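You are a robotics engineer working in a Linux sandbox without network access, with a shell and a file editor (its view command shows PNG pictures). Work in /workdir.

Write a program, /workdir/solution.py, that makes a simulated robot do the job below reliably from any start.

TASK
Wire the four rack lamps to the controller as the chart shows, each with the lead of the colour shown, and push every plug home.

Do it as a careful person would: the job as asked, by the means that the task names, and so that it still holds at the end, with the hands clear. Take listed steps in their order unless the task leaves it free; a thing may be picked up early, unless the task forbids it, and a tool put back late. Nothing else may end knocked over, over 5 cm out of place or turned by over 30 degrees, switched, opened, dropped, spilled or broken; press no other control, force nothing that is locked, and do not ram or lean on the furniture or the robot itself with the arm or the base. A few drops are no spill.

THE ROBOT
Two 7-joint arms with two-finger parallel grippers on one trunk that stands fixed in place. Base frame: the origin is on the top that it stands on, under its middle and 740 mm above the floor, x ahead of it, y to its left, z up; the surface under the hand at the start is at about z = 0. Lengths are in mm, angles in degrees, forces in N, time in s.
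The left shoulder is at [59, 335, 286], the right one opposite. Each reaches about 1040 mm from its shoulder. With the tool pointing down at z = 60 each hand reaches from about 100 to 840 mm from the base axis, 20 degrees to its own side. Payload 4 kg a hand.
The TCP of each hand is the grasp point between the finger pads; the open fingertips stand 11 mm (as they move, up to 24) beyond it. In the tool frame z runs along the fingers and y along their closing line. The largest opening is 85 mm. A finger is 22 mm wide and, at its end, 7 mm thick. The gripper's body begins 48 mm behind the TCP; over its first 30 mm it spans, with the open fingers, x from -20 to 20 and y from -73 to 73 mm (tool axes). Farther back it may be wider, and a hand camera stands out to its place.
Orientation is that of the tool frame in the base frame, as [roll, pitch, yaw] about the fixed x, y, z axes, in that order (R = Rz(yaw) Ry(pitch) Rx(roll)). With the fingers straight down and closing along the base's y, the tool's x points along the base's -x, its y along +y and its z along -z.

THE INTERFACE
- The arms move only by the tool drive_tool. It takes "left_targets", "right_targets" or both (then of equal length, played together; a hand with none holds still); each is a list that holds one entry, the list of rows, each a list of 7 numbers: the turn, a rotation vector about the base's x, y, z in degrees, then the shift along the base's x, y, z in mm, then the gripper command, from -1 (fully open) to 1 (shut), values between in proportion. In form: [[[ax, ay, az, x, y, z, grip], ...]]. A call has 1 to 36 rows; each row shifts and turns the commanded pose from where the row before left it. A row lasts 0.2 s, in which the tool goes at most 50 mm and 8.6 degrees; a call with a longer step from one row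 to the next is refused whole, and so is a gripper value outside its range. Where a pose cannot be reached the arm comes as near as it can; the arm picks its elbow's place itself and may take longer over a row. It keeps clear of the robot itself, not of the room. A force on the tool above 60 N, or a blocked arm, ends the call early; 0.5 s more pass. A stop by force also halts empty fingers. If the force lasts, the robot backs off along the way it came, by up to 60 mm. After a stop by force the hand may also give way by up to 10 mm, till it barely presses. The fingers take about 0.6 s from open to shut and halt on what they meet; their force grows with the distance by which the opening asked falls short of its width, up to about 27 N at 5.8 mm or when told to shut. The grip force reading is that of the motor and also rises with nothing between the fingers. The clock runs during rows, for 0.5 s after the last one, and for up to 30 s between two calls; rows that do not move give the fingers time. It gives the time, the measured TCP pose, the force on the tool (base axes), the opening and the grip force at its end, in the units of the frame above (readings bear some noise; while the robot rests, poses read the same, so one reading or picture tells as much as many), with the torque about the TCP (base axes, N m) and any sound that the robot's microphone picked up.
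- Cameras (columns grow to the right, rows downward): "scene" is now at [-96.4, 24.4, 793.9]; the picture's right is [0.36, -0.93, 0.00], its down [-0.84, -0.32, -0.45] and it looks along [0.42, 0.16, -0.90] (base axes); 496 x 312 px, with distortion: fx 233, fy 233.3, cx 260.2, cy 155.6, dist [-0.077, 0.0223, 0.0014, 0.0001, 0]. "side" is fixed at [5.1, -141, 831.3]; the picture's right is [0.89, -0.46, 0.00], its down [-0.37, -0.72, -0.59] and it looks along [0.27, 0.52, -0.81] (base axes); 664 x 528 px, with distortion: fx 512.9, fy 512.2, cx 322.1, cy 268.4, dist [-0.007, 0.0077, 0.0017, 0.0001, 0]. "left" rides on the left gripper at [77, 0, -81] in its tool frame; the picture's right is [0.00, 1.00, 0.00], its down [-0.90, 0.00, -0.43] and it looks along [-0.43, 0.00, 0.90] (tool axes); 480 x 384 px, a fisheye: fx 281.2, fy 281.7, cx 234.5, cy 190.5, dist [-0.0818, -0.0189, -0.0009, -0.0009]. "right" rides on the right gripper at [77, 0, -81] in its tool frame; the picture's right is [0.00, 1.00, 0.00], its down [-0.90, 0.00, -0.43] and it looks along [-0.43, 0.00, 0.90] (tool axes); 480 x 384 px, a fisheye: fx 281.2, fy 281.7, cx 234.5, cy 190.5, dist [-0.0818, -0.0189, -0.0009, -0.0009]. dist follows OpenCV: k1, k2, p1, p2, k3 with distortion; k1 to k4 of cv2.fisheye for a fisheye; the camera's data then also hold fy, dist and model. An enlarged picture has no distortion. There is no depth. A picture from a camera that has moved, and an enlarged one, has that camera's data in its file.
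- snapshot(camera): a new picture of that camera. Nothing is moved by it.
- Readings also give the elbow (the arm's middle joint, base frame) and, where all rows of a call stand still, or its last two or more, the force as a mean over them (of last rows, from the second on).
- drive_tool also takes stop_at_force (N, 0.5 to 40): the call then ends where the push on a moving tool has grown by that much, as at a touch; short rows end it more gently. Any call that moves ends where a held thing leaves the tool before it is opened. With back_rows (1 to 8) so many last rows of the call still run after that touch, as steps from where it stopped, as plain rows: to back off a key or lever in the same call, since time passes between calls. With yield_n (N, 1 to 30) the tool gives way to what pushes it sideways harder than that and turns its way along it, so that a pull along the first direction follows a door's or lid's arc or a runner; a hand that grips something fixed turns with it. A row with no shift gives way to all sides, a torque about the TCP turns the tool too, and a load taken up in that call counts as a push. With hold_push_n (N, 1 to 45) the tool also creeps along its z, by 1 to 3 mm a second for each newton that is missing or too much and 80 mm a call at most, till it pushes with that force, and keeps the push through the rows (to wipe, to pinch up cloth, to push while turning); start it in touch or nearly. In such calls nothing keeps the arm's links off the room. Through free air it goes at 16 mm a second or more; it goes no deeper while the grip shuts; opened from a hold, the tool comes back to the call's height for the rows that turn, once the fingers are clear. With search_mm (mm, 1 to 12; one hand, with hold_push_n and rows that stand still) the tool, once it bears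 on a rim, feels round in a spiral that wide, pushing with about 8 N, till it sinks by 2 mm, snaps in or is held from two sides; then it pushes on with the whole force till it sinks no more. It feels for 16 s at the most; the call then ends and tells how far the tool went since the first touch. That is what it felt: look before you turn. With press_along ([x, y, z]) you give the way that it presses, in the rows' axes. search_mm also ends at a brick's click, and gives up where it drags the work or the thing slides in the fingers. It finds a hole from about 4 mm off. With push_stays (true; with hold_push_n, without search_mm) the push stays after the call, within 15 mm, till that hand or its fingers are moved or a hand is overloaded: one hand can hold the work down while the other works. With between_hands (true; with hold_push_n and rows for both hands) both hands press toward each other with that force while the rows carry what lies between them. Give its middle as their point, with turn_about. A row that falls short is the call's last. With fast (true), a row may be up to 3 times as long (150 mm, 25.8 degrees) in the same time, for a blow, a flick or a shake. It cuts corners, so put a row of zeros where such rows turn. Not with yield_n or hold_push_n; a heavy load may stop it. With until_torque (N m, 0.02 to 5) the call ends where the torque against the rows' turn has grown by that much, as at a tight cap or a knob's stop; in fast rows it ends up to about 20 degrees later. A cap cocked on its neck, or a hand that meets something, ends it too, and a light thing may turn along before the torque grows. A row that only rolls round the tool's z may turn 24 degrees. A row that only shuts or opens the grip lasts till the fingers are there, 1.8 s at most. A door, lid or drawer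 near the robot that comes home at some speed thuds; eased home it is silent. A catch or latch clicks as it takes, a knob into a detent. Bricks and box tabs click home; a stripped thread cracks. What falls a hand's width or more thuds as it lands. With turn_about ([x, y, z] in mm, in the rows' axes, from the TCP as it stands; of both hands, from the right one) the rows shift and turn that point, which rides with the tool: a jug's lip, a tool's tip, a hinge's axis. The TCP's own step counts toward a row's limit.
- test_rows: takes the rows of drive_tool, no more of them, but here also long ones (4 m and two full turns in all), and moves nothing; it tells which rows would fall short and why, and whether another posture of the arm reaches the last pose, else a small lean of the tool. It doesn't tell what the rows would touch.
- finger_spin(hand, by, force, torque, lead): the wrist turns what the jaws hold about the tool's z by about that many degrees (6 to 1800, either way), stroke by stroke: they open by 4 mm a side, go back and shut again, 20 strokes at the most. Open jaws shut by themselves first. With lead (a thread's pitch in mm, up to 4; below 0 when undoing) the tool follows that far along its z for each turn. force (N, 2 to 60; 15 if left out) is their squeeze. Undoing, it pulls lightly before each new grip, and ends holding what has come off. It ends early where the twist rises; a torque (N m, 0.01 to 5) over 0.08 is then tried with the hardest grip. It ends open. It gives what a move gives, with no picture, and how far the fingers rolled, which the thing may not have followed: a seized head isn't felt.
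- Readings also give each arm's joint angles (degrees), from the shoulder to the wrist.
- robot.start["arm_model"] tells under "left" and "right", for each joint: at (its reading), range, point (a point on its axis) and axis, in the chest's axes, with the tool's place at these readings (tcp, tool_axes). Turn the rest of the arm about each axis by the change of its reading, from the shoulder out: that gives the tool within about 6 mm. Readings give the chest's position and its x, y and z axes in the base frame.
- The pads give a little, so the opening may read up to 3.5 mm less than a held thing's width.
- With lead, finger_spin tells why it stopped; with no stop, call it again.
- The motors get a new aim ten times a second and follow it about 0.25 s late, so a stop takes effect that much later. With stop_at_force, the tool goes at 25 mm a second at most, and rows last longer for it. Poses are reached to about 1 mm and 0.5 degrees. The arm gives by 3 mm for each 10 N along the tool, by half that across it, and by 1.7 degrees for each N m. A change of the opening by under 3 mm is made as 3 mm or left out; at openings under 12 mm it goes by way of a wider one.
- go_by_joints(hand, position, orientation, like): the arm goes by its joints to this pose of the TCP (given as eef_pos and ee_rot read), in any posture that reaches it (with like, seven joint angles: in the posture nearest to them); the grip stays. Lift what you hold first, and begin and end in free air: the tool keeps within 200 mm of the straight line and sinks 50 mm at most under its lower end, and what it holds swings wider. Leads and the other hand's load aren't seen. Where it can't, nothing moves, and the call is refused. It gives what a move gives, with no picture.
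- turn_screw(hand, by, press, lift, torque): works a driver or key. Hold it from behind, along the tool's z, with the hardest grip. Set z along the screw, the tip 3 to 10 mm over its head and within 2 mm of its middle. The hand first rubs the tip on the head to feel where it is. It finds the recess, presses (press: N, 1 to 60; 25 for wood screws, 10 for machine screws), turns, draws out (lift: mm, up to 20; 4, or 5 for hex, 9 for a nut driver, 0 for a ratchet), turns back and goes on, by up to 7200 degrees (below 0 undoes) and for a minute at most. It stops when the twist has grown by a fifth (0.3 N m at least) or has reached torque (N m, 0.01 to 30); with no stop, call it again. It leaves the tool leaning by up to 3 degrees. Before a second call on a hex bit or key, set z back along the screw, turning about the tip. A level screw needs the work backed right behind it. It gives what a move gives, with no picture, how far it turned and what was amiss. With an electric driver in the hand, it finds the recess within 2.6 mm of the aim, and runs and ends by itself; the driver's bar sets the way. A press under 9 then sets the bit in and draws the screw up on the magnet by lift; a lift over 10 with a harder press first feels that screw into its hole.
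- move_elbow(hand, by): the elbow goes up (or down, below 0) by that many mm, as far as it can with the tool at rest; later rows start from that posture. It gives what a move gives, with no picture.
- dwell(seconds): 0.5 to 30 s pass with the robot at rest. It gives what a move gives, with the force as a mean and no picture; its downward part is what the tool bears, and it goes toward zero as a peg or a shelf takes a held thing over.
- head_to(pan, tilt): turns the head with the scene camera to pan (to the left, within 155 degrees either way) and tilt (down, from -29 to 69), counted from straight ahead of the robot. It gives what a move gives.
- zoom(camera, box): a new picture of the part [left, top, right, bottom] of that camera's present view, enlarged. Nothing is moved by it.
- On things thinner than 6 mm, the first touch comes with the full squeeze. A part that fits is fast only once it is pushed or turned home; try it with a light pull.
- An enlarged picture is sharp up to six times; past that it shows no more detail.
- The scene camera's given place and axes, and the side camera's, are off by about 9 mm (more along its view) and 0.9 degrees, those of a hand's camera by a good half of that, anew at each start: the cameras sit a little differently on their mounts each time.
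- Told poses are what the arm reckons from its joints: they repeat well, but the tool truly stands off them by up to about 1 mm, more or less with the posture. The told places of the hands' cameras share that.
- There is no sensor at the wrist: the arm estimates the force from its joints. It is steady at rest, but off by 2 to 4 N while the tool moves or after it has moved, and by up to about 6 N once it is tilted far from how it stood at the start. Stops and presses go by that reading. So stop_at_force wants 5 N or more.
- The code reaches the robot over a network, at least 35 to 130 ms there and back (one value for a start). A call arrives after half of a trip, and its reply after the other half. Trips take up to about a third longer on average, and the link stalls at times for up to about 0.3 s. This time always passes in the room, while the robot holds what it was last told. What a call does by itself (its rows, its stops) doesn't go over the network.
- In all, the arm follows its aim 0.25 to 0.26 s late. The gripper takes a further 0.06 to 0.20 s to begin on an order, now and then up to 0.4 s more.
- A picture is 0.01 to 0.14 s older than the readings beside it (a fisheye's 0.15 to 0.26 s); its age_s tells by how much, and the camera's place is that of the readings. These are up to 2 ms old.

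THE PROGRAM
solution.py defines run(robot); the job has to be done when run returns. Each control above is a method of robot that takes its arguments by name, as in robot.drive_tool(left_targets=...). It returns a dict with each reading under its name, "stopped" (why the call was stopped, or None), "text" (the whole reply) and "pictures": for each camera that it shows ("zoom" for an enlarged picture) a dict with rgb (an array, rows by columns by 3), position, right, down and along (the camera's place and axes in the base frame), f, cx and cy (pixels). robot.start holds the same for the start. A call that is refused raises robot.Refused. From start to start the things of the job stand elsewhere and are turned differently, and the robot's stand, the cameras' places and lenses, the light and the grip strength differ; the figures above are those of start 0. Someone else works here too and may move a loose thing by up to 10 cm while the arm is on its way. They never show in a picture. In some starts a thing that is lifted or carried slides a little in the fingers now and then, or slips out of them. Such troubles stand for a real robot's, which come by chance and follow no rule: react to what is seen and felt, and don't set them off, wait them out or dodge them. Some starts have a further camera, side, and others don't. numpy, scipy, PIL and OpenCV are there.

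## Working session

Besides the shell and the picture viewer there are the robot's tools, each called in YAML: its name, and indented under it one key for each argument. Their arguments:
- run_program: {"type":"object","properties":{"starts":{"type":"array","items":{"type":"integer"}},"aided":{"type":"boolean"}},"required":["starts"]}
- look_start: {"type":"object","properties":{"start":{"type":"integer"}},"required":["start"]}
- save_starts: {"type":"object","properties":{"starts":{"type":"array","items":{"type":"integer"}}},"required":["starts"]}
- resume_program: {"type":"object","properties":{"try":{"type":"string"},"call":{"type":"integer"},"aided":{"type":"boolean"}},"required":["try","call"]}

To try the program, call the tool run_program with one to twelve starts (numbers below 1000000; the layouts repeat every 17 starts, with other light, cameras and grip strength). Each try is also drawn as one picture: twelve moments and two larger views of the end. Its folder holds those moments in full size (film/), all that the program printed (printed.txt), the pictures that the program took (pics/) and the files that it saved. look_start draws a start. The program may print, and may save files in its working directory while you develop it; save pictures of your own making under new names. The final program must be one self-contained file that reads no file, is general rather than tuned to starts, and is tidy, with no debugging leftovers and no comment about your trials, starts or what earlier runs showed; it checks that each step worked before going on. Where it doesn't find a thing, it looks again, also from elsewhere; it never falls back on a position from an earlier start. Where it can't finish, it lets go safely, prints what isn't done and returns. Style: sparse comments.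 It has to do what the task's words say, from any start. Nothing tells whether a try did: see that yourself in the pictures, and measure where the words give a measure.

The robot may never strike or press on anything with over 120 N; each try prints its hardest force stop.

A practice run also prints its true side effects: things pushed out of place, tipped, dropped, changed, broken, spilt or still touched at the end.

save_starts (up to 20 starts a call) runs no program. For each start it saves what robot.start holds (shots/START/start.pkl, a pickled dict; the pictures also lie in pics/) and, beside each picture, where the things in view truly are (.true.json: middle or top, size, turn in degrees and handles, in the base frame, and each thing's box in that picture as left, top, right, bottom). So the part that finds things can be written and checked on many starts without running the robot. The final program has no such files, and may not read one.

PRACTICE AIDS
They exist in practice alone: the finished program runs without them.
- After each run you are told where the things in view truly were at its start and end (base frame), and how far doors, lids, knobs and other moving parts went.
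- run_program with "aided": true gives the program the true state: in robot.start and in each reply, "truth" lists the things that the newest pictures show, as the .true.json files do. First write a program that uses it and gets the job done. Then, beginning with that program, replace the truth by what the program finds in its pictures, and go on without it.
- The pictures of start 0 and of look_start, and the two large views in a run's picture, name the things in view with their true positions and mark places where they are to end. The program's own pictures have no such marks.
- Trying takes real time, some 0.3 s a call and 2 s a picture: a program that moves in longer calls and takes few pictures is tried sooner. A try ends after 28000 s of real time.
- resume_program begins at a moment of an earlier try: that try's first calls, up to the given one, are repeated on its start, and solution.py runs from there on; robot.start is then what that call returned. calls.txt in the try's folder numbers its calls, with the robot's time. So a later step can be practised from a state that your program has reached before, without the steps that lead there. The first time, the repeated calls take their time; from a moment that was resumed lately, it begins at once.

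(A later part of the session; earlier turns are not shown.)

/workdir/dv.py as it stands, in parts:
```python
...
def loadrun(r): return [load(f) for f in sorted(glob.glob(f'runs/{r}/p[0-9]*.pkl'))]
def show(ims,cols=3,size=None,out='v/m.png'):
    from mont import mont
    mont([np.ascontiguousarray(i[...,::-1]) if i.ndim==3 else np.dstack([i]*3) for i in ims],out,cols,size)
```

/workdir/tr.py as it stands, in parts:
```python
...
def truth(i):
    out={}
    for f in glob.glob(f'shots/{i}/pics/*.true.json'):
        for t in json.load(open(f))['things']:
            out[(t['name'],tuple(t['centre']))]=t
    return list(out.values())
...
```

View /workdir/v/m.png

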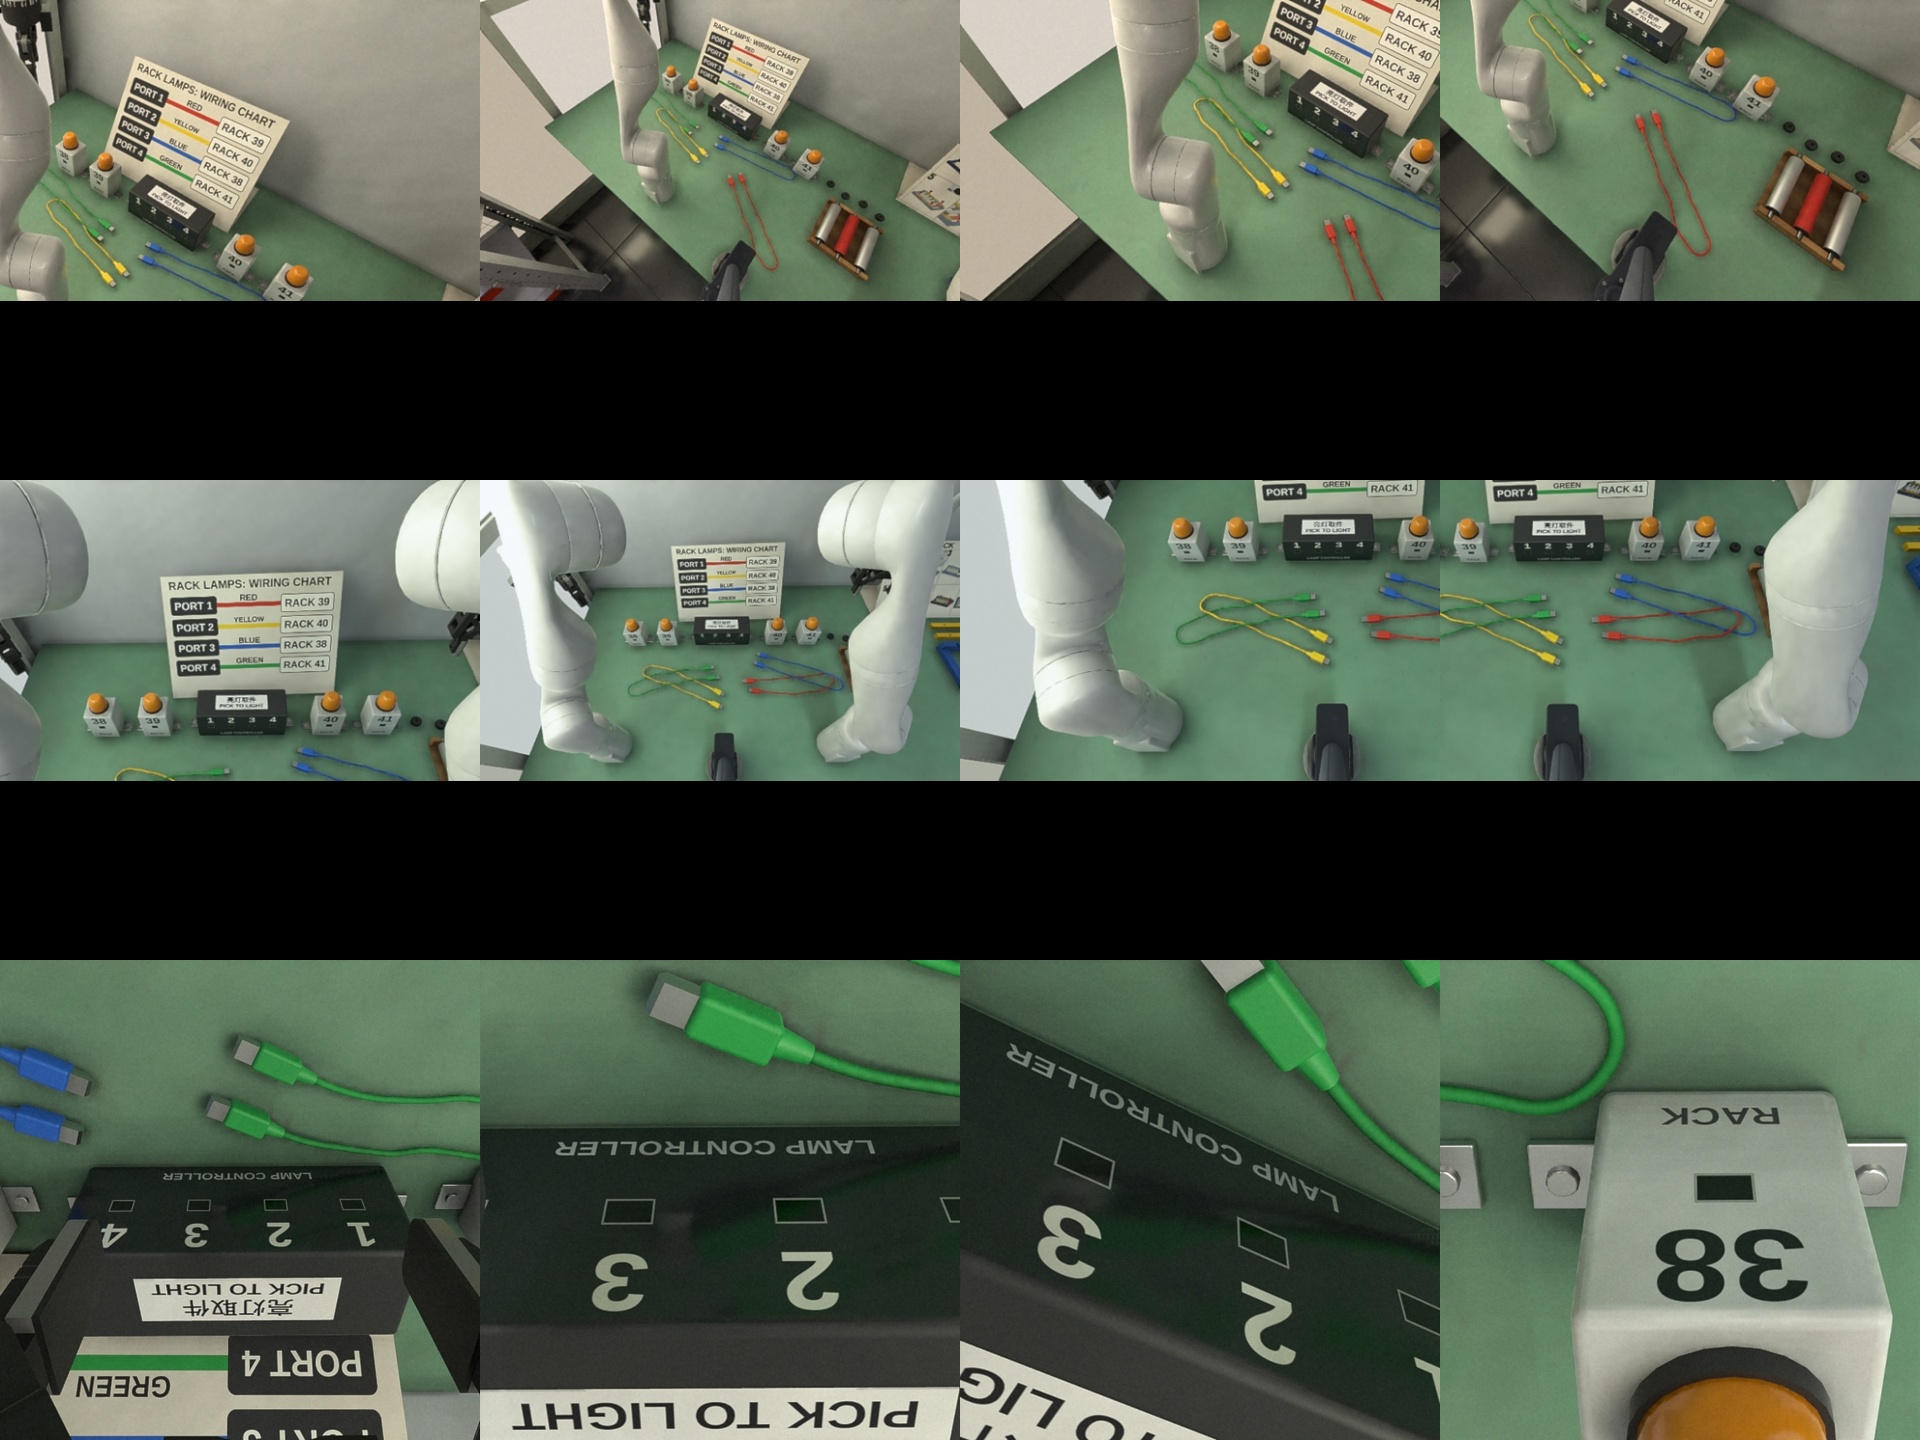

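```bash
cd /workdir && ls && wc -l src/*.py *.py && cat src/a_base.py
```

```text
dv.py
he7.npy
kin.py
m1.py
m2.py
mont.py
pics
runs
shots
solution.py
src
start0
tr.py
v
x2.py
x3.py
x4.py
x5.py
xlib.py
  164 src/a_base.py
  234 src/b_arm.py
   46 src/x_survey.py
   26 src/z_dev.py
    8 dv.py
   29 kin.py
   14 m1.py
   51 m2.py
   14 mont.py
  470 solution.py
    8 tr.py
   32 x2.py
   21 x3.py
   34 x4.py
    7 x5.py
   43 xlib.py
 1201 total
"""Wires the rack lamps to the controller as the wiring chart shows.

Lengths are in mm, angles in degrees. A plug's frame lies in the middle of its body,
with x towards the nose and z up. A socket's frame lies in its mouth, with x inwards.
"""
import itertools
from dataclasses import dataclass

import cv2
import numpy as np
from scipy import ndimage, optimize
from scipy.spatial.transform import Rotation

UP = np.array([0.0, 0.0, 1.0])
FINGERS_DOWN = np.diag([-1.0, 1.0, -1.0])

# Sizes of the parts.
BODY = np.array([27.0, 15.0, 14.0])
BODY_ROUNDING = 2.0
NOSE = np.array([13.0, 12.0, 8.0])
RELIEF_LENGTH, RELIEF_RADII = 13.0, (5.3, 3.6)
CORD_RADIUS = 2.25
TIP = BODY[0] / 2 + NOSE[0]
MOUTH = np.array([13.0, 9.0])
SOCKET_HEIGHT = 44.0
DOME_HEIGHT = 105.0


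class Trouble(Exception):
    """A step did not work."""


# ---------------------------------------------------------------- geometry

def unit(v):
    return v / np.linalg.norm(v, axis=-1, keepdims=True)


def wrap(angle):
    return (angle + 180.0) % 360.0 - 180.0


def turn(rotvec):
    return Rotation.from_rotvec(rotvec, degrees=True).as_matrix()


def rotvec(matrix):
    return Rotation.from_matrix(matrix).as_rotvec(degrees=True)


def axes(heading, pitch=0.0, roll=0.0):
    """Frame whose x points along the heading, raised by pitch."""
    return Rotation.from_euler("ZYX", [heading, -pitch, roll], degrees=True).as_matrix()


def hand_axes(heading, tilt=0.0, lean=0.0):
    """Fingers down, camera behind; tilt swings the tips forward, lean to the left."""
    return axes(heading, 0.0, lean) @ axes(0.0, tilt) @ FINGERS_DOWN


def heading_of(v):
    return float(np.degrees(np.arctan2(v[1], v[0])))


@dataclass
class Pose:
    p: np.ndarray
    R: np.ndarray

    def __matmul__(self, other):
        return Pose(self.p + self.R @ other.p, self.R @ other.R)

    def inverse(self):
        return Pose(-self.R.T @ self.p, self.R.T)

    def to_world(self, points):
        return np.asarray(points, float) @ self.R.T + self.p

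    def to_local(self, points):
        return (np.asarray(points, float) - self.p) @ self.R

    def shifted(self, d):
        return Pose(self.p + d, self.R)

    def at_height(self, z):
        return Pose(np.array([self.p[0], self.p[1], z]), self.R)

    @property
    def heading(self):
        return heading_of(self.R[:, 0])


def between(start, targets, step=15.0, angle=4.0):
    """Evenly spaced poses along straight moves from start through the targets."""
    poses = []
    for target in targets:
        shift, spin = target.p - start.p, rotvec(target.R @ start.R.T)
        n = int(max(np.linalg.norm(shift) / step, np.linalg.norm(spin) / angle)) + 1
        poses += [Pose(start.p + shift * k / n, turn(spin * k / n) @ start.R) for k in range(1, n + 1)]
        start = target
    return poses


def box_distance(points, pose, half):
    d = np.abs(pose.to_local(points)) - half
    return np.linalg.norm(np.maximum(d, 0), axis=-1) + np.minimum(d.max(axis=-1), 0)


# ---------------------------------------------------------------- cameras

class View:
    """A picture with its camera, whose told place is corrected by the mount error."""

    def __init__(self, picture, error=np.zeros(6), pose=None):
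        self.picture = picture
        self.rgb = picture["rgb"]
        told = np.column_stack([picture[k] for k in ("right", "down", "along")])
        self.told = pose or Pose(np.array(picture["position"], float), turn(rotvec(told)))
        self.pose = self.told @ Pose(error[:3], turn(error[3:]))
        self.focal = np.array([picture["f"], picture.get("fy", picture["f"])])
        self.centre = np.array([picture["cx"], picture["cy"]])
        self.size = np.array(self.rgb.shape[1::-1])

    def project(self, points):
        c = self.pose.to_local(points)
        xy = c[..., :2] / np.maximum(c[..., 2:], 1e-3)
        r = np.maximum(np.linalg.norm(xy, axis=-1, keepdims=True), 1e-9)
        k = self.picture.get("dist")
        if self.picture.get("model") == "fisheye":
            t = np.minimum(np.arctan(r), 1.3)
            xy = xy / r * t * (1 + k[0] * t ** 2 + k[1] * t ** 4 + k[2] * t ** 6 + k[3] * t ** 8)
        elif k is not None:
            xy = xy * (1 + k[0] * r ** 2 + k[1] * r ** 4 + k[4] * r ** 6)
        return xy * self.focal + self.centre

    def rays(self, pixels):
        xy = (np.asarray(pixels, float) - self.centre) / self.focal
        k = self.picture.get("dist")
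        if k is not None:
            undo = cv2.fisheye.undistortPoints if self.picture["model"] == "fisheye" else cv2.undistortPoints
            xy = undo(xy.reshape(-1, 1, 2), np.eye(3), np.asarray(k, float)).reshape(xy.shape)
        return unit(np.concatenate([xy, np.ones_like(xy[..., :1])], axis=-1)) @ self.pose.R.T

    def at_height(self, pixels, z):
        d = self.rays(pixels)
        return self.pose.p + d * (z - self.pose.p[2]) / np.minimum(d[..., 2:], -1e-6)

    def sees(self, points, margin=0.0):
        uv = self.project(points)
        return np.all((uv >= margin) & (uv <= self.size - 1 - margin), axis=-1)

    def sample(self, image, points):
        uv = np.clip(self.project(points), -10, 3000).astype(np.float32)
        return cv2.remap(image, uv[..., 0], uv[..., 1], cv2.INTER_LINEAR)

    def box_round(self, points, margin=0.0):
        """The square part of the picture that holds the points."""
        uv = np.clip(self.project(points), 0, self.size - 1)
        low, high = uv.min(axis=0), uv.max(axis=0)
        half = np.minimum(max((high - low).max() / 2 + margin, 40.0), (self.size - 1) / 2)
        middle = np.clip((low + high) / 2, half, self.size - 1 - half)
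        return [float(v) for v in (*(middle - half), *(middle + half))]
```

```bash
cd /workdir && cat src/b_arm.py
```

```text
# ---------------------------------------------------------------- arms

def fingertip(gap):
    """How far the fingertips stand beyond the TCP."""
    return np.sqrt(57.5 ** 2 - (gap / 2 - 5.7) ** 2) - 33.0


def hand_outline(gap):
    """Points on the outside of the hand, in the tool frame."""
    tip, inner = fingertip(gap), gap / 2
    profile = np.array([(11, inner + 7.5, tip), (11, inner + 7.5, tip - 13), (11, inner + 14, tip - 19),
                        (12, inner + 17, tip - 34), (19, inner + 32, tip - 48), (20, 67, -60), (22, 67, -80)])
    along = np.linspace(0, len(profile) - 1, 19)
    profile = np.column_stack([np.interp(along, range(len(profile)), c) for c in profile.T])
    points = [profile * [sx, sy, 1] for sx in (-1, 0, 1) for sy in (-1, 1)]
    points += [[(sx * 11, sy * inner, tip) for sx in (-1, 0, 1) for sy in (-1, 1)]]
    points += [[(sx * 20, sy * 15, z) for sx in (-1, 1) for sy in (-1, 0, 1) for z in (-25, -45, -65)]]
    ring = np.radians(np.arange(0, 360, 30))
    points += [np.column_stack([r * np.cos(ring), r * np.sin(ring), np.full(12, z)])
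               for r, z in ((42, -78), (62, -100), (62, -130), (50, -180), (50, -240), (55, -310))]
    points += [np.array(list(itertools.product((62, 83, 104), (-17, 0, 17), (-73, -112))))]
    return np.vstack(points).astype(float)


class Kinematics:
    """The arm's joints, for many postures at once."""

    def __init__(self, model, chest):
        self.zero = np.array(model["at"], float)
        self.limits = np.array(model["range"], float)
        self.points = chest.to_world(model["point"])
        self.axes = unit(np.array(model["axis"])) @ chest.R.T
        self.tool = chest @ Pose(np.array(model["tcp"]), turn(rotvec(np.array(model["tool_axes"]).T)))
        self.shoulder = self.points[1]
        self.cross = np.array([np.cross(np.eye(3), a) for a in self.axes])

    def forward(self, q):
        R, t = np.tile(np.eye(3), (len(q), 1, 1)), np.zeros((len(q), 3))
        points, spins = [], []
        for angle, point, axis, K in zip(np.radians(q - self.zero).T, self.points, self.axes, self.cross):
            points.append(R @ point + t)
            spins.append(R @ axis)
            a = angle[:, None, None]
            R = R @ (np.eye(3) + np.sin(a) * K + (1 - np.cos(a)) * (K @ K))
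            t = points[-1] - R @ point
        return R @ self.tool.p + t, R @ self.tool.R, np.stack(points, 1), np.stack(spins, 1)

    def step(self, q, pose):
        """One least-motion step towards the pose, which is how the arm itself follows rows."""
        p, R, points, spins = self.forward(q)
        J = np.concatenate([np.cross(spins, p[:, None] - points) / 300, spins], axis=2)
        error = np.hstack([(pose.p - p) / 300, np.radians(rotvec(pose.R @ R.transpose(0, 2, 1)))])
        dq = np.degrees(J @ np.linalg.solve(J.transpose(0, 2, 1) @ J + 1e-4 * np.eye(6), error[..., None]))[..., 0]
        dq /= np.maximum(np.abs(dq).max(axis=1, keepdims=True) / 25, 1)
        return q + dq, 300 * np.linalg.norm(error, axis=1)

    def postures(self, pose, count=120):
        low, high = np.array([[-90, 5, -70, 50, -180, -90, -180], [90, 60, 70, 135, 180, 90, 180]])
        q = np.random.default_rng(0).uniform(low, high, (count, 7))
        for _ in range(24):
            q, miss = self.step(q, pose)
        q = wrap(q)
        return q[(miss < 0.5) & np.all((q > self.limits[:, 0]) & (q < self.limits[:, 1]), axis=1)]

    def strain(self, q, left_bound):
        """Cost of postures: near a joint's end, or with the elbow low, far out or near the head's pole."""
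        margin = np.minimum(q - self.limits[:, 0], self.limits[:, 1] - q)
        margin[:, 3] = np.minimum(2.5 * (self.limits[3, 1] - q[:, 3]), q[:, 3] - 12)
        elbow = self.forward(q)[2][:, 3]
        pole = np.hypot(np.maximum(elbow[:, 0], 0), elbow[:, 1])
        room = np.stack([elbow[:, 2] - 400, left_bound - 70 - elbow[:, 1], elbow[:, 1] + 600,
                         elbow[:, 0] + 40, pole - 130], axis=1) / 3
        margin = np.hstack([margin, room])
        return (np.maximum(22 - margin, 0) ** 2).sum(axis=1) / 60 + 1000 * (margin < 4).any(axis=1)

    def follow(self, q, poses, left_bound):
        """Postures after following the poses, and the cost of the way."""
        worst, travel = self.strain(q, left_bound), np.zeros(len(q))
        for pose in poses:
            before = q
            q = self.step(self.step(q, pose)[0], pose)[0]
            q, miss = self.step(q, pose)
            swing = np.abs(q - before).max(axis=1)
            worst = np.maximum(worst, self.strain(q, left_bound) + 1000 * (miss > 1) + np.maximum(swing - 9, 0))
            travel += swing
        return q, worst + travel / 200


class Room:
    """What the hands keep clear of."""

    def __init__(self):
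        self.boxes = []
        self.front = 380.0
        self.left_bound = 550.0

    def clearance(self, points, boxes=()):
        """Least distance to the fixed things, over the last axis of points."""
        back = np.maximum(self.front + 95 + 0.55 * points[..., 2] - points[..., 0], points[..., 2] - 290)
        distances = [back, self.left_bound + 20 - points[..., 1]]
        distances += [box_distance(points, *box) for box in (*self.boxes, *boxes)]
        return np.min(distances, axis=0).min(axis=-1)


class Arm:
    def __init__(self, link, room, side):
        self.link, self.room, self.side = link, room, side
        start = link.state
        chest = Pose(np.array(start["chest position"], float), np.array(start["chest axes"], float).T)
        self.kinematics = Kinematics(start["arm_model"][side], chest)
        self.aim = self.pose
        self.opening = self.gap
        self.lens = start["pictures"][side]
        self.mount = self.pose.inverse() @ View(self.lens).pose
        self.mount_error = np.zeros(6)

    @property
    def pose(self):
        state = self.link.state
        return Pose(np.array(state[self.side + "_eef_pos"], float),
                    Rotation.from_euler("xyz", state[self.side + "_ee_rot"], degrees=True).as_matrix())

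    @property
    def joints(self):
        return np.array(self.link.state[self.side + "_joint angles"], float)

    @property
    def gap(self):
        return self.link.state[self.side + "_finger_gap"]

    @property
    def force(self):
        return np.array(self.link.state[self.side + "_force"], float)

    def play(self, poses, rest=0, **options):
        """Drives through the poses, one a row. Tells whether the rows ran to their end."""
        grip = float(np.clip(1 - self.opening / 42.5, -1, 1))
        poses = list(poses) + [poses[-1] if poses else self.aim] * rest
        for first in range(0, len(poses), 36):
            rows = []
            for pose in poses[first:first + 36]:
                rows.append([*map(float, rotvec(pose.R @ self.aim.R.T)), *map(float, pose.p - self.aim.p), grip])
                self.aim = pose
            reply = self.link.call("drive_tool", **{self.side + "_targets": [rows]}, **options)
            if reply["stopped"] or "out of reach" in reply["text"]:
                self.aim = self.pose
                return False
        return True

    def move(self, *targets, step=35.0, rest=0, **options):
        return self.play(between(self.aim, targets, step, 7.0), rest, **options)

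    def go(self, *targets, **options):
        if not self.move(*targets, **options):
            raise Trouble(f"the {self.side} hand did not get where it was going")

    def set_gap(self, gap):
        self.opening = gap
        self.play([], rest=2)

    def way_cost(self, targets):
        """Cost of following the targets from the present posture."""
        poses = between(self.aim, targets, 25.0, 6.0)
        return float(self.kinematics.follow(self.joints[None], poses, self.room.left_bound)[1][0])

    def best_postures(self, targets):
        """Postures at the first target with the cost of going on through the others."""
        q = self.kinematics.postures(targets[0])
        q = q[self.kinematics.strain(q, self.room.left_bound) < 500]
        if not len(q):
            return q, np.zeros(0)
        return q, self.kinematics.follow(q, between(targets[0], targets[1:], 25.0, 6.0), self.room.left_bound)[1]

    def swing_is_clear(self, q):
        way = self.joints + np.linspace(0, 1, 24)[:, None] * (q - self.joints)
        p, R, joints, _ = self.kinematics.forward(way)
        points = np.einsum("nij,kj->nki", R, hand_outline(self.gap)) + p[:, None]
        low = min(points[0, :, 2].min(), points[-1, :, 2].min(), 150.0) - 25
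        clear = self.room.clearance(points)
        elbow = joints[:, 3]
        return (points[..., 2].min() > low and clear.min() > min(clear[0], clear[-1], 40.0) - 10
                and elbow[:, 1].max() < max(self.room.left_bound - 70, elbow[0, 1] + 5) and elbow[:, 2].min() > 400)

    def travel(self, targets):
        """Goes to the first target, in free air, in a posture that suits the later ones."""
        direct = self.way_cost(targets)
        q, cost = self.best_postures(targets)
        cost = cost + np.abs(q - self.joints).max(axis=1, initial=0) / 150
        for k in np.argsort(cost)[:25]:
            if cost[k] > min(direct - 1.5, 500):
                break
            if self.swing_is_clear(q[k]) and self.swing(targets[0], q[k]):
                return
        if direct > 500 and self.way_cost(targets[:1]) > 500:
            raise Trouble(f"the {self.side} hand finds no way")
        self.go(targets[0])

    def swing(self, pose, q):
        angles = Rotation.from_matrix(pose.R).as_euler("xyz", degrees=True)
        try:
            reply = self.link.call("go_by_joints", hand=self.side, position=pose.p.tolist(),
                                   orientation=angles.tolist(), like=q.tolist())
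        except self.link.refused:
            return False
        arrived = not reply["stopped"] and np.linalg.norm(self.pose.p - pose.p) < 4
        self.aim = pose if arrived else self.pose
        if not arrived:
            raise Trouble(f"the {self.side} arm was stopped on its way")
        return True

    def whole_view(self):
        return View(self.link.call("snapshot", camera=self.side)["pictures"][self.side], self.mount_error)

    def look(self, points, margin=5.0):
        """An enlarged picture of the points."""
        box = View(self.lens, self.mount_error, self.pose @ self.mount).box_round(points, margin)
        return View(self.link.call("zoom", camera=self.side, box=box)["pictures"]["zoom"], self.mount_error)


class Link:
    """The robot, its newest readings and what it has heard."""

    def __init__(self, robot):
        self.robot, self.refused = robot, robot.Refused
        self.state = dict(robot.start)
        self.heard = []

    def call(self, name, **arguments):
        reply = getattr(self.robot, name)(**arguments)
        self.state.update(reply)
        self.heard += [line for line in reply["text"].splitlines() if line.startswith("heard")]
        return reply
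```

```bash
cd /workdir && cat src/x_survey.py src/z_dev.py tr.py dv.py mont.py m2.py
```

```text
def find_domes(view):
    hsv = cv2.cvtColor(view.rgb, cv2.COLOR_RGB2HSV_FULL).astype(float)
    mask = (hsv[..., 0] > 12) & (hsv[..., 0] < 32) & (hsv[..., 1] > 130) & (hsv[..., 2] > 90)
    mask = cv2.morphologyEx(mask.astype(np.uint8), cv2.MORPH_CLOSE, np.ones((3, 3)))
    k = max(3, int(view.focal[0] / 850 * 14) | 1)
    mask = cv2.morphologyEx(mask, cv2.MORPH_OPEN, cv2.getStructuringElement(cv2.MORPH_ELLIPSE, (k, k)))
    _, _, stats, centres = cv2.connectedComponentsWithStats(mask)
    found = []
    for stat, centre in zip(stats[1:], centres[1:]):
        p = view.at_height(centre, DOME_HEIGHT)
        area = stat[4] * (view.pose.to_local(p)[2] / view.focal[0]) ** 2
        if 500 < area < 2600 and 300 < p[0] < 600:
            found.append(p)
    return found

def run(robot):
    link = Link(robot); room = Room()
    L, R = Arm(link, room, 'left'), Arm(link, room, 'right')
    d = find_domes(View(robot.start['pictures']['scene']))
    print(np.round(d))
    yc = np.mean([p[1] for p in d]); F = np.median([p[0] for p in d]) - 30
    room.left_bound = max(550, max(p[1] for p in d) + 230); room.front = F
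    room.boxes = [(Pose(np.array([F + 40, yc, 0]), np.eye(3)), np.array([40, 360, 130]))]
    parkL = Pose(np.array([380, max(400, yc + 330), 340.]), hand_axes(-45))
    parkR = Pose(np.array([380, -400, 340.]), hand_axes(0))
    L.travel([parkL]); R.travel([parkR])
    link.call('head_to', pan=heading_of([400, yc]), tilt=56)
    sv = View(link.call('snapshot', camera='scene')['pictures']['scene'])
    def sz(pts): link.call('zoom', camera='scene', box=sv.box_round(np.array(pts, float)))
    sz([[F + 100, yc + s * 330, 0] for s in (-1, 1)] + [[F + 290, yc + s * 330, 280] for s in (-1, 1)])
    sz([[x, yc + y, 0] for x in (60, F + 30) for y in (-560, 560)])
    sz([[x, yc + y, 0] for x in (60, F + 30) for y in (-50, 520)])
    sz([[x, yc + y, 0] for x in (60, F + 30) for y in (50, -520)])
    C = np.array([F, yc, 44.])
    for arm, park, s in ((L, parkL, 1), (R, parkR, -1)):
        for i, (S, hd, tilt, back, up, w) in enumerate([(C, 0, 10, 70, 130, 110), (C, 0, 0, 50, 80, 50), (C, 30, 0, 50, 80, 50), (C, -30, 0, 50, 80, 50), (C, -25 * s, 25, 40, 70, 50)] + [(p * [1, 1, 0] + [-30, 0, 44], 0, 5, 50, 90, 45) for p in d if (p[1] - yc) * s > 0]):
            T = Pose(S - axes(hd)[:, 0] * back + UP * up, hand_axes(hd, tilt))
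            try:
                if i == 0 or arm.way_cost([T]) > 8:
                    if i: arm.go(arm.aim.at_height(220))
                    arm.travel([T.at_height(220), T])
                arm.go(T, rest=2)
                arm.look([S + [0, a * w, b * 35] for a in (-1, 1) for b in (-1, 1)], 0)
            except Trouble as e:
                print('TROUBLE', e)
        arm.go(arm.aim.at_height(220)); arm.travel([park])

# ---- DEV
import pickle as _pk, time as _tm, os as _os
_call = Link.call
_LOG = []
def _dev_call(self, name, **a):
    t = _tm.time()
    try:
        r = _call(self, name, **a)
    except Exception as e:
        print('   REFUSED', name, str(e)[:200]); raise
    n = len(_LOG) + 1
    _LOG.append(name)
    if name in ('drive_tool', 'go_by_joints'):
        h = a.get('hand') or ('left' if 'left_targets' in a else 'right')
        extra = [l[:150] for l in r['text'].split('\n') if not l.startswith(('left_', 'right_', 'chest', 'head', 'clock')) and 'allow a turn' not in l]
        print('   #%d %s %s t=%.0f' % (n, name[:5], h[0], r['clock']), r[h + '_eef_pos'], [round(v) for v in r[h + '_ee_rot']], 'F', r[h + '_force'], 'gap', r[h + '_finger_gap'], 'q', [round(v) for v in r[h + '_joint angles']], extra or '', '%.1fs' % (_tm.time() - t))
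    elif r.get('pictures'):
        for c, p in r['pictures'].items():
            with open('p%03d.pkl' % n, 'wb') as f:
                q = dict(p); q['rgb'] = cv2.imencode('.png', p['rgb'][..., ::-1])[1]
                _pk.dump(dict(picture=q, camera=a.get('camera'), truth=r.get('truth'), state={k: v for k, v in self.state.items() if k not in ('pictures', 'text', 'truth')}, extra=_EXTRA()), f)
        print('   #%d %s %s' % (n, name, a.get('camera')), '%.1fs' % (_tm.time() - t))
    return r
_EXTRA = lambda: None
Link.call = _dev_call
import json,glob,pickle
def truth(i):
    out={}
    for f in glob.glob(f'shots/{i}/pics/*.true.json'):
        for t in json.load(open(f))['things']:
            out[(t['name'],tuple(t['centre']))]=t
    return list(out.values())
def start(i): return pickle.load(open(f'shots/{i}/start.pkl','rb'))
import pickle,glob,cv2,numpy as np
np.set_printoptions(precision=2,suppress=True,linewidth=200)
def load(f):
    d=pickle.load(open(f,'rb')); d['picture']['rgb']=np.ascontiguousarray(cv2.imdecode(d['picture']['rgb'],1)[...,::-1]); d['file']=f; return d
def loadrun(r): return [load(f) for f in sorted(glob.glob(f'runs/{r}/p[0-9]*.pkl'))]
def show(ims,cols=3,size=None,out='v/m.png'):
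    from mont import mont
    mont([np.ascontiguousarray(i[...,::-1]) if i.ndim==3 else np.dstack([i]*3) for i in ims],out,cols,size)
import sys,cv2,numpy as np
def mont(files,out,cols=3,size=None):
    ims=[cv2.imread(f) if isinstance(f,str) else f for f in files]
    if size: ims=[cv2.resize(i,(size,int(size*i.shape[0]/i.shape[1])),interpolation=cv2.INTER_AREA if size<i.shape[1] else cv2.INTER_CUBIC) for i in ims]
    H=max(i.shape[0] for i in ims);W=max(i.shape[1] for i in ims)
    rows=(len(ims)+cols-1)//cols
    M=np.zeros((rows*H,cols*W,3),np.uint8)
    for k,(i,f) in enumerate(zip(ims,files)):
        i=i.copy()
        if isinstance(f,str): cv2.putText(i,f.split('/')[-1][:-4],(3,14),0,0.5,(255,0,255),1)
        M[k//cols*H:k//cols*H+i.shape[0],k%cols*W:k%cols*W+i.shape[1]]=i
    cv2.imwrite(out,M)
if __name__=='__main__':
    mont(sys.argv[3:],'v/m.png',int(sys.argv[1]),int(sys.argv[2]) or None)
import pickle,numpy as np,cv2
from scipy.ndimage import map_coordinates, gaussian_filter
from scipy.optimize import least_squares
from scipy.spatial.transform import Rotation as Rot
from xlib import proj,pose
np.set_printoptions(precision=2,suppress=True,linewidth=200)
o=pickle.load(open('runs/004_start7/out.pkl','rb'))
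def quad(p,lamp,gam=1):
    g=(p['rgb'].astype(float).mean(2)/255)**gam
    c=g[140:340,120:360]; t=(np.percentile(c,2)+np.percentile(c,99))/2 if lamp else np.median(c)+0.4*(np.percentile(c[:130],99)-np.median(c))
    n,lab,st,ce=cv2.connectedComponentsWithStats((g<t).astype(np.uint8),connectivity=4)
    k=min([i for i in range(1,n) if 1500<st[i,4]<20000],key=lambda i:np.hypot(*(ce[i]-([130,215] if lamp else [240,220]))))
    cn=max(cv2.findContours((lab==k).astype(np.uint8),0,1)[0],key=len)
    Q=cv2.approxPolyDP(cv2.convexHull(cn),6,True)[:,0].astype(float)
    m=Q.mean(0); Q=Q[np.argsort(np.arctan2(*(Q-m).T[::-1]))]
    res=[]
    for mode in (0,1):
      L=[]
      for i in range(4):
        a,b=Q[i],Q[(i+1)%4]; d=(b-a)/np.linalg.norm(b-a); n=np.array([d[1],-d[0]])
        s=np.linspace(.15,.85,40); ts=np.arange(-4,14,.1)
        P=a+(b-a)*s[:,None]; XY=P[:,None]+ts[None,:,None]*n
        v=map_coordinates(gaussian_filter(g,.7),[XY[...,1],XY[...,0]],order=3); dv=np.gradient(v,axis=1)*(1 if mode==0 or lamp else -1)
        j=dv.argmax(1); E=P+ts[j][:,None]*n
        vx,vy,x0,y0=cv2.fitLine(E.astype(np.float32),cv2.DIST_HUBER,0,.01,.01)[:,0]; L.append(np.cross([x0,y0,1],[x0+vx,y0+vy,1]))
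      C=np.array([np.cross(L[i-1],L[i]) for i in range(4)]); res.append(C[:,:2]/C[:,2:])
    return res
def corr(p,he):
    t,R=pose(p['state'],'right'); D=R@Rot.from_rotvec(he[3:],degrees=True).as_matrix()@R.T
    q=dict(p); q['position']=p['position']+R@he[:3]
    for k in ('right','down','along'): q[k]=D@p[k]
    return q
if __name__=='__main__':
  for gam in (1,2.2):
    obs=[(k,quad(o[k],k[0]=='l',gam)) for k in o if k[0] in 'sl']
    def res(x):
        he=x[:6]; r=[]
        for k,Q in obs:
            S=x[6:10] if k[0]=='s' else x[10:14]
            for m in ((0,1) if k[0]=='s' else (0,)):
                w,h=x[14+2*m:16+2*m] if k[0]=='s' else x[18:20]
                a=np.radians(S[3]); v=np.array([-np.sin(a),np.cos(a),0])
                C=S[:3]+np.array([[-1,-1],[1,-1],[1,1],[-1,1]])@np.array([v*w/2,[0,0,h/2]])
                d=proj(corr(o[k],he),C)-Q[m]
                r+=[d.mean(0)/3,((d-d.mean(0))/.2).ravel()]
        return np.concatenate(r+[x[:3]/5,x[3:6]/.5])
    x=least_squares(res,np.r_[np.zeros(6),423,-20,41,0,430,-205,41,0,13,9,14,10,13,9]).x
    print(x); r=res(x); print(r[:180].reshape(9,20)); print(r[180:220].reshape(4,10))
  np.save('he7.npy',x)
  for k in o:
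    t,R=pose(o[k]['state'],'right'); print(k,R.T@(o[k]['position']-t),R.T@o[k]['along']*100,R.T@o[k]['right']*100) if k[0]=='s' else 0
```

View /workdir/start0/pics/000_scene.png

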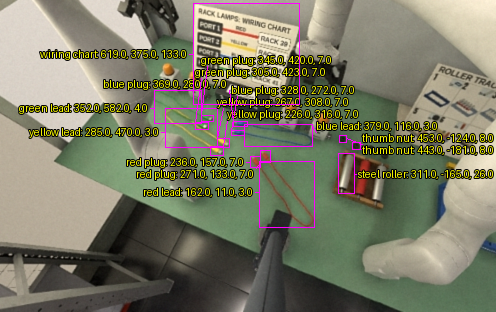

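```bash
cd /workdir && python3 -c "
from dv import *
D=loadrun('007_start3')
for d in D: print(d['file'],d['camera'],d['picture']['rgb'].shape,round(d['picture']['f']))
show([d['picture']['rgb'] for d in D[:5]],2,800)
"; python3 -c "
from tr import *
for t in truth(3): print(t)
"
```

```text
runs/007_start3/p004.pkl scene (312, 496, 3) 287
runs/007_start3/p005.pkl scene (312, 496, 3) 412
runs/007_start3/p006.pkl scene (312, 496, 3) 274
runs/007_start3/p007.pkl scene (312, 496, 3) 404
runs/007_start3/p008.pkl scene (312, 496, 3) 395
runs/007_start3/p011.pkl left (480, 480, 3) 427
runs/007_start3/p013.pkl left (480, 480, 3) 749
runs/007_start3/p015.pkl left (480, 480, 3) 878
runs/007_start3/p017.pkl left (480, 480, 3) 881
runs/007_start3/p021.pkl left (480, 480, 3) 816
runs/007_start3/p023.pkl left (480, 480, 3) 914
runs/007_start3/p025.pkl left (480, 480, 3) 914
runs/007_start3/p030.pkl right (480, 480, 3) 427
runs/007_start3/p032.pkl right (480, 480, 3) 750
runs/007_start3/p034.pkl right (480, 480, 3) 879
runs/007_start3/p036.pkl right (480, 480, 3) 884
runs/007_start3/p038.pkl right (480, 480, 3) 812
runs/007_start3/p040.pkl right (480, 480, 3) 913
runs/007_start3/p042.pkl right (480, 480, 3) 915
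{'name': 'red lead', 'centre': [314.0, -222.0, 3.0], 'corners': [[262.0, -92.0, 7.0], [226.0, -113.0, 7.0], [364.0, -334.0, 2.0], [393.0, -316.0, 2.0]], 'top_z': 7.0, 'box': [-20, 34, 3, 78]}
{'name': 'red plug', 'centre': [213.0, -92.0, 7.0], 'size': [15.0, 14.0, 53.0], 'yaw': 30.0, 'tilt': 90, 'foot_top_z': [0.0, 14.0], 'box': [5, 6, 18, 24]}
{'name': 'red plug', 'centre': [250.0, -71.0, 7.0], 'size': [15.0, 14.0, 53.0], 'yaw': 30.0, 'tilt': 90, 'foot_top_z': [0.0, 14.0], 'box': [-2, 10, 20, 39]}
{'name': 'yellow lead', 'centre': [231.0, 254.0, 4.0], 'corners': [[241.0, 376.0, 2.0], [187.0, 124.0, 7.0], [225.0, 113.0, 7.0], [273.0, 365.0, 5.0]], 'top_z': 7.0, 'box': [45, -76, 225, 8]}
{'name': 'yellow plug', 'centre': [182.0, 100.0, 7.0], 'size': [15.0, 14.0, 53.0], 'yaw': 168.0, 'tilt': 90, 'foot_top_z': [0.0, 14.0], 'box': [50, -47, 88, -20]}
{'name': 'yellow plug', 'centre': [222.0, 88.0, 7.0], 'size': [15.0, 14.0, 53.0], 'yaw': 173.0, 'tilt': 90, 'foot_top_z': [0.0, 14.0], 'box': [42, -31, 76, -4]}
{'name': 'blue lead', 'centre': [225.0, -103.0, 5.0], 'corners': [[276.0, 24.0, 7.0], [146.0, -182.0, 2.0], [196.0, -210.0, 2.0], [313.0, 3.0, 7.0]], 'top_z': 11.0, 'box': [-16, -24, 57, 66]}
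{'name': 'blue plug', 'centre': [289.0, 45.0, 7.0], 'size': [15.0, 14.0, 53.0], 'yaw': -30.0, 'tilt': 90, 'foot_top_z': [0.0, 14.0], 'box': [19, 1, 52, 35]}
{'name': 'blue plug', 'centre': [325.0, 24.0, 7.0], 'size': [15.0, 14.0, 53.0], 'yaw': -30.0, 'tilt': 90, 'foot_top_z': [0.0, 14.0], 'box': [11, 22, 41, 54]}
{'name': 'green lead', 'centre': [303.0, 290.0, 4.0], 'corners': [[271.0, 413.0, 3.0], [242.0, 400.0, 7.0], [331.0, 153.0, 7.0], [367.0, 167.0, 7.0]], 'top_z': 7.0, 'box': [66, -57, 252, 38]}
{'name': 'green plug', 'centre': [335.0, 129.0, 7.0], 'size': [15.0, 14.0, 53.0], 'yaw': -169.0, 'tilt': 90, 'foot_top_z': [0.0, 14.0], 'box': [49, 10, 79, 34]}
{'name': 'green plug', 'centre': [375.0, 143.0, 7.0], 'size': [15.0, 14.0, 53.0], 'yaw': -162.0, 'tilt': 90, 'foot_top_z': [0.0, 14.0], 'box': [53, 29, 83, 54]}
{'name': 'wiring chart', 'centre': [620.0, 117.0, 133.0], 'size': [420.0, 193.0, 265.0], 'yaw': -89.0, 'tilt': 0, 'foot_top_z': [0.0, 265.0], 'box': [-38, 115, 200, 372]}
```

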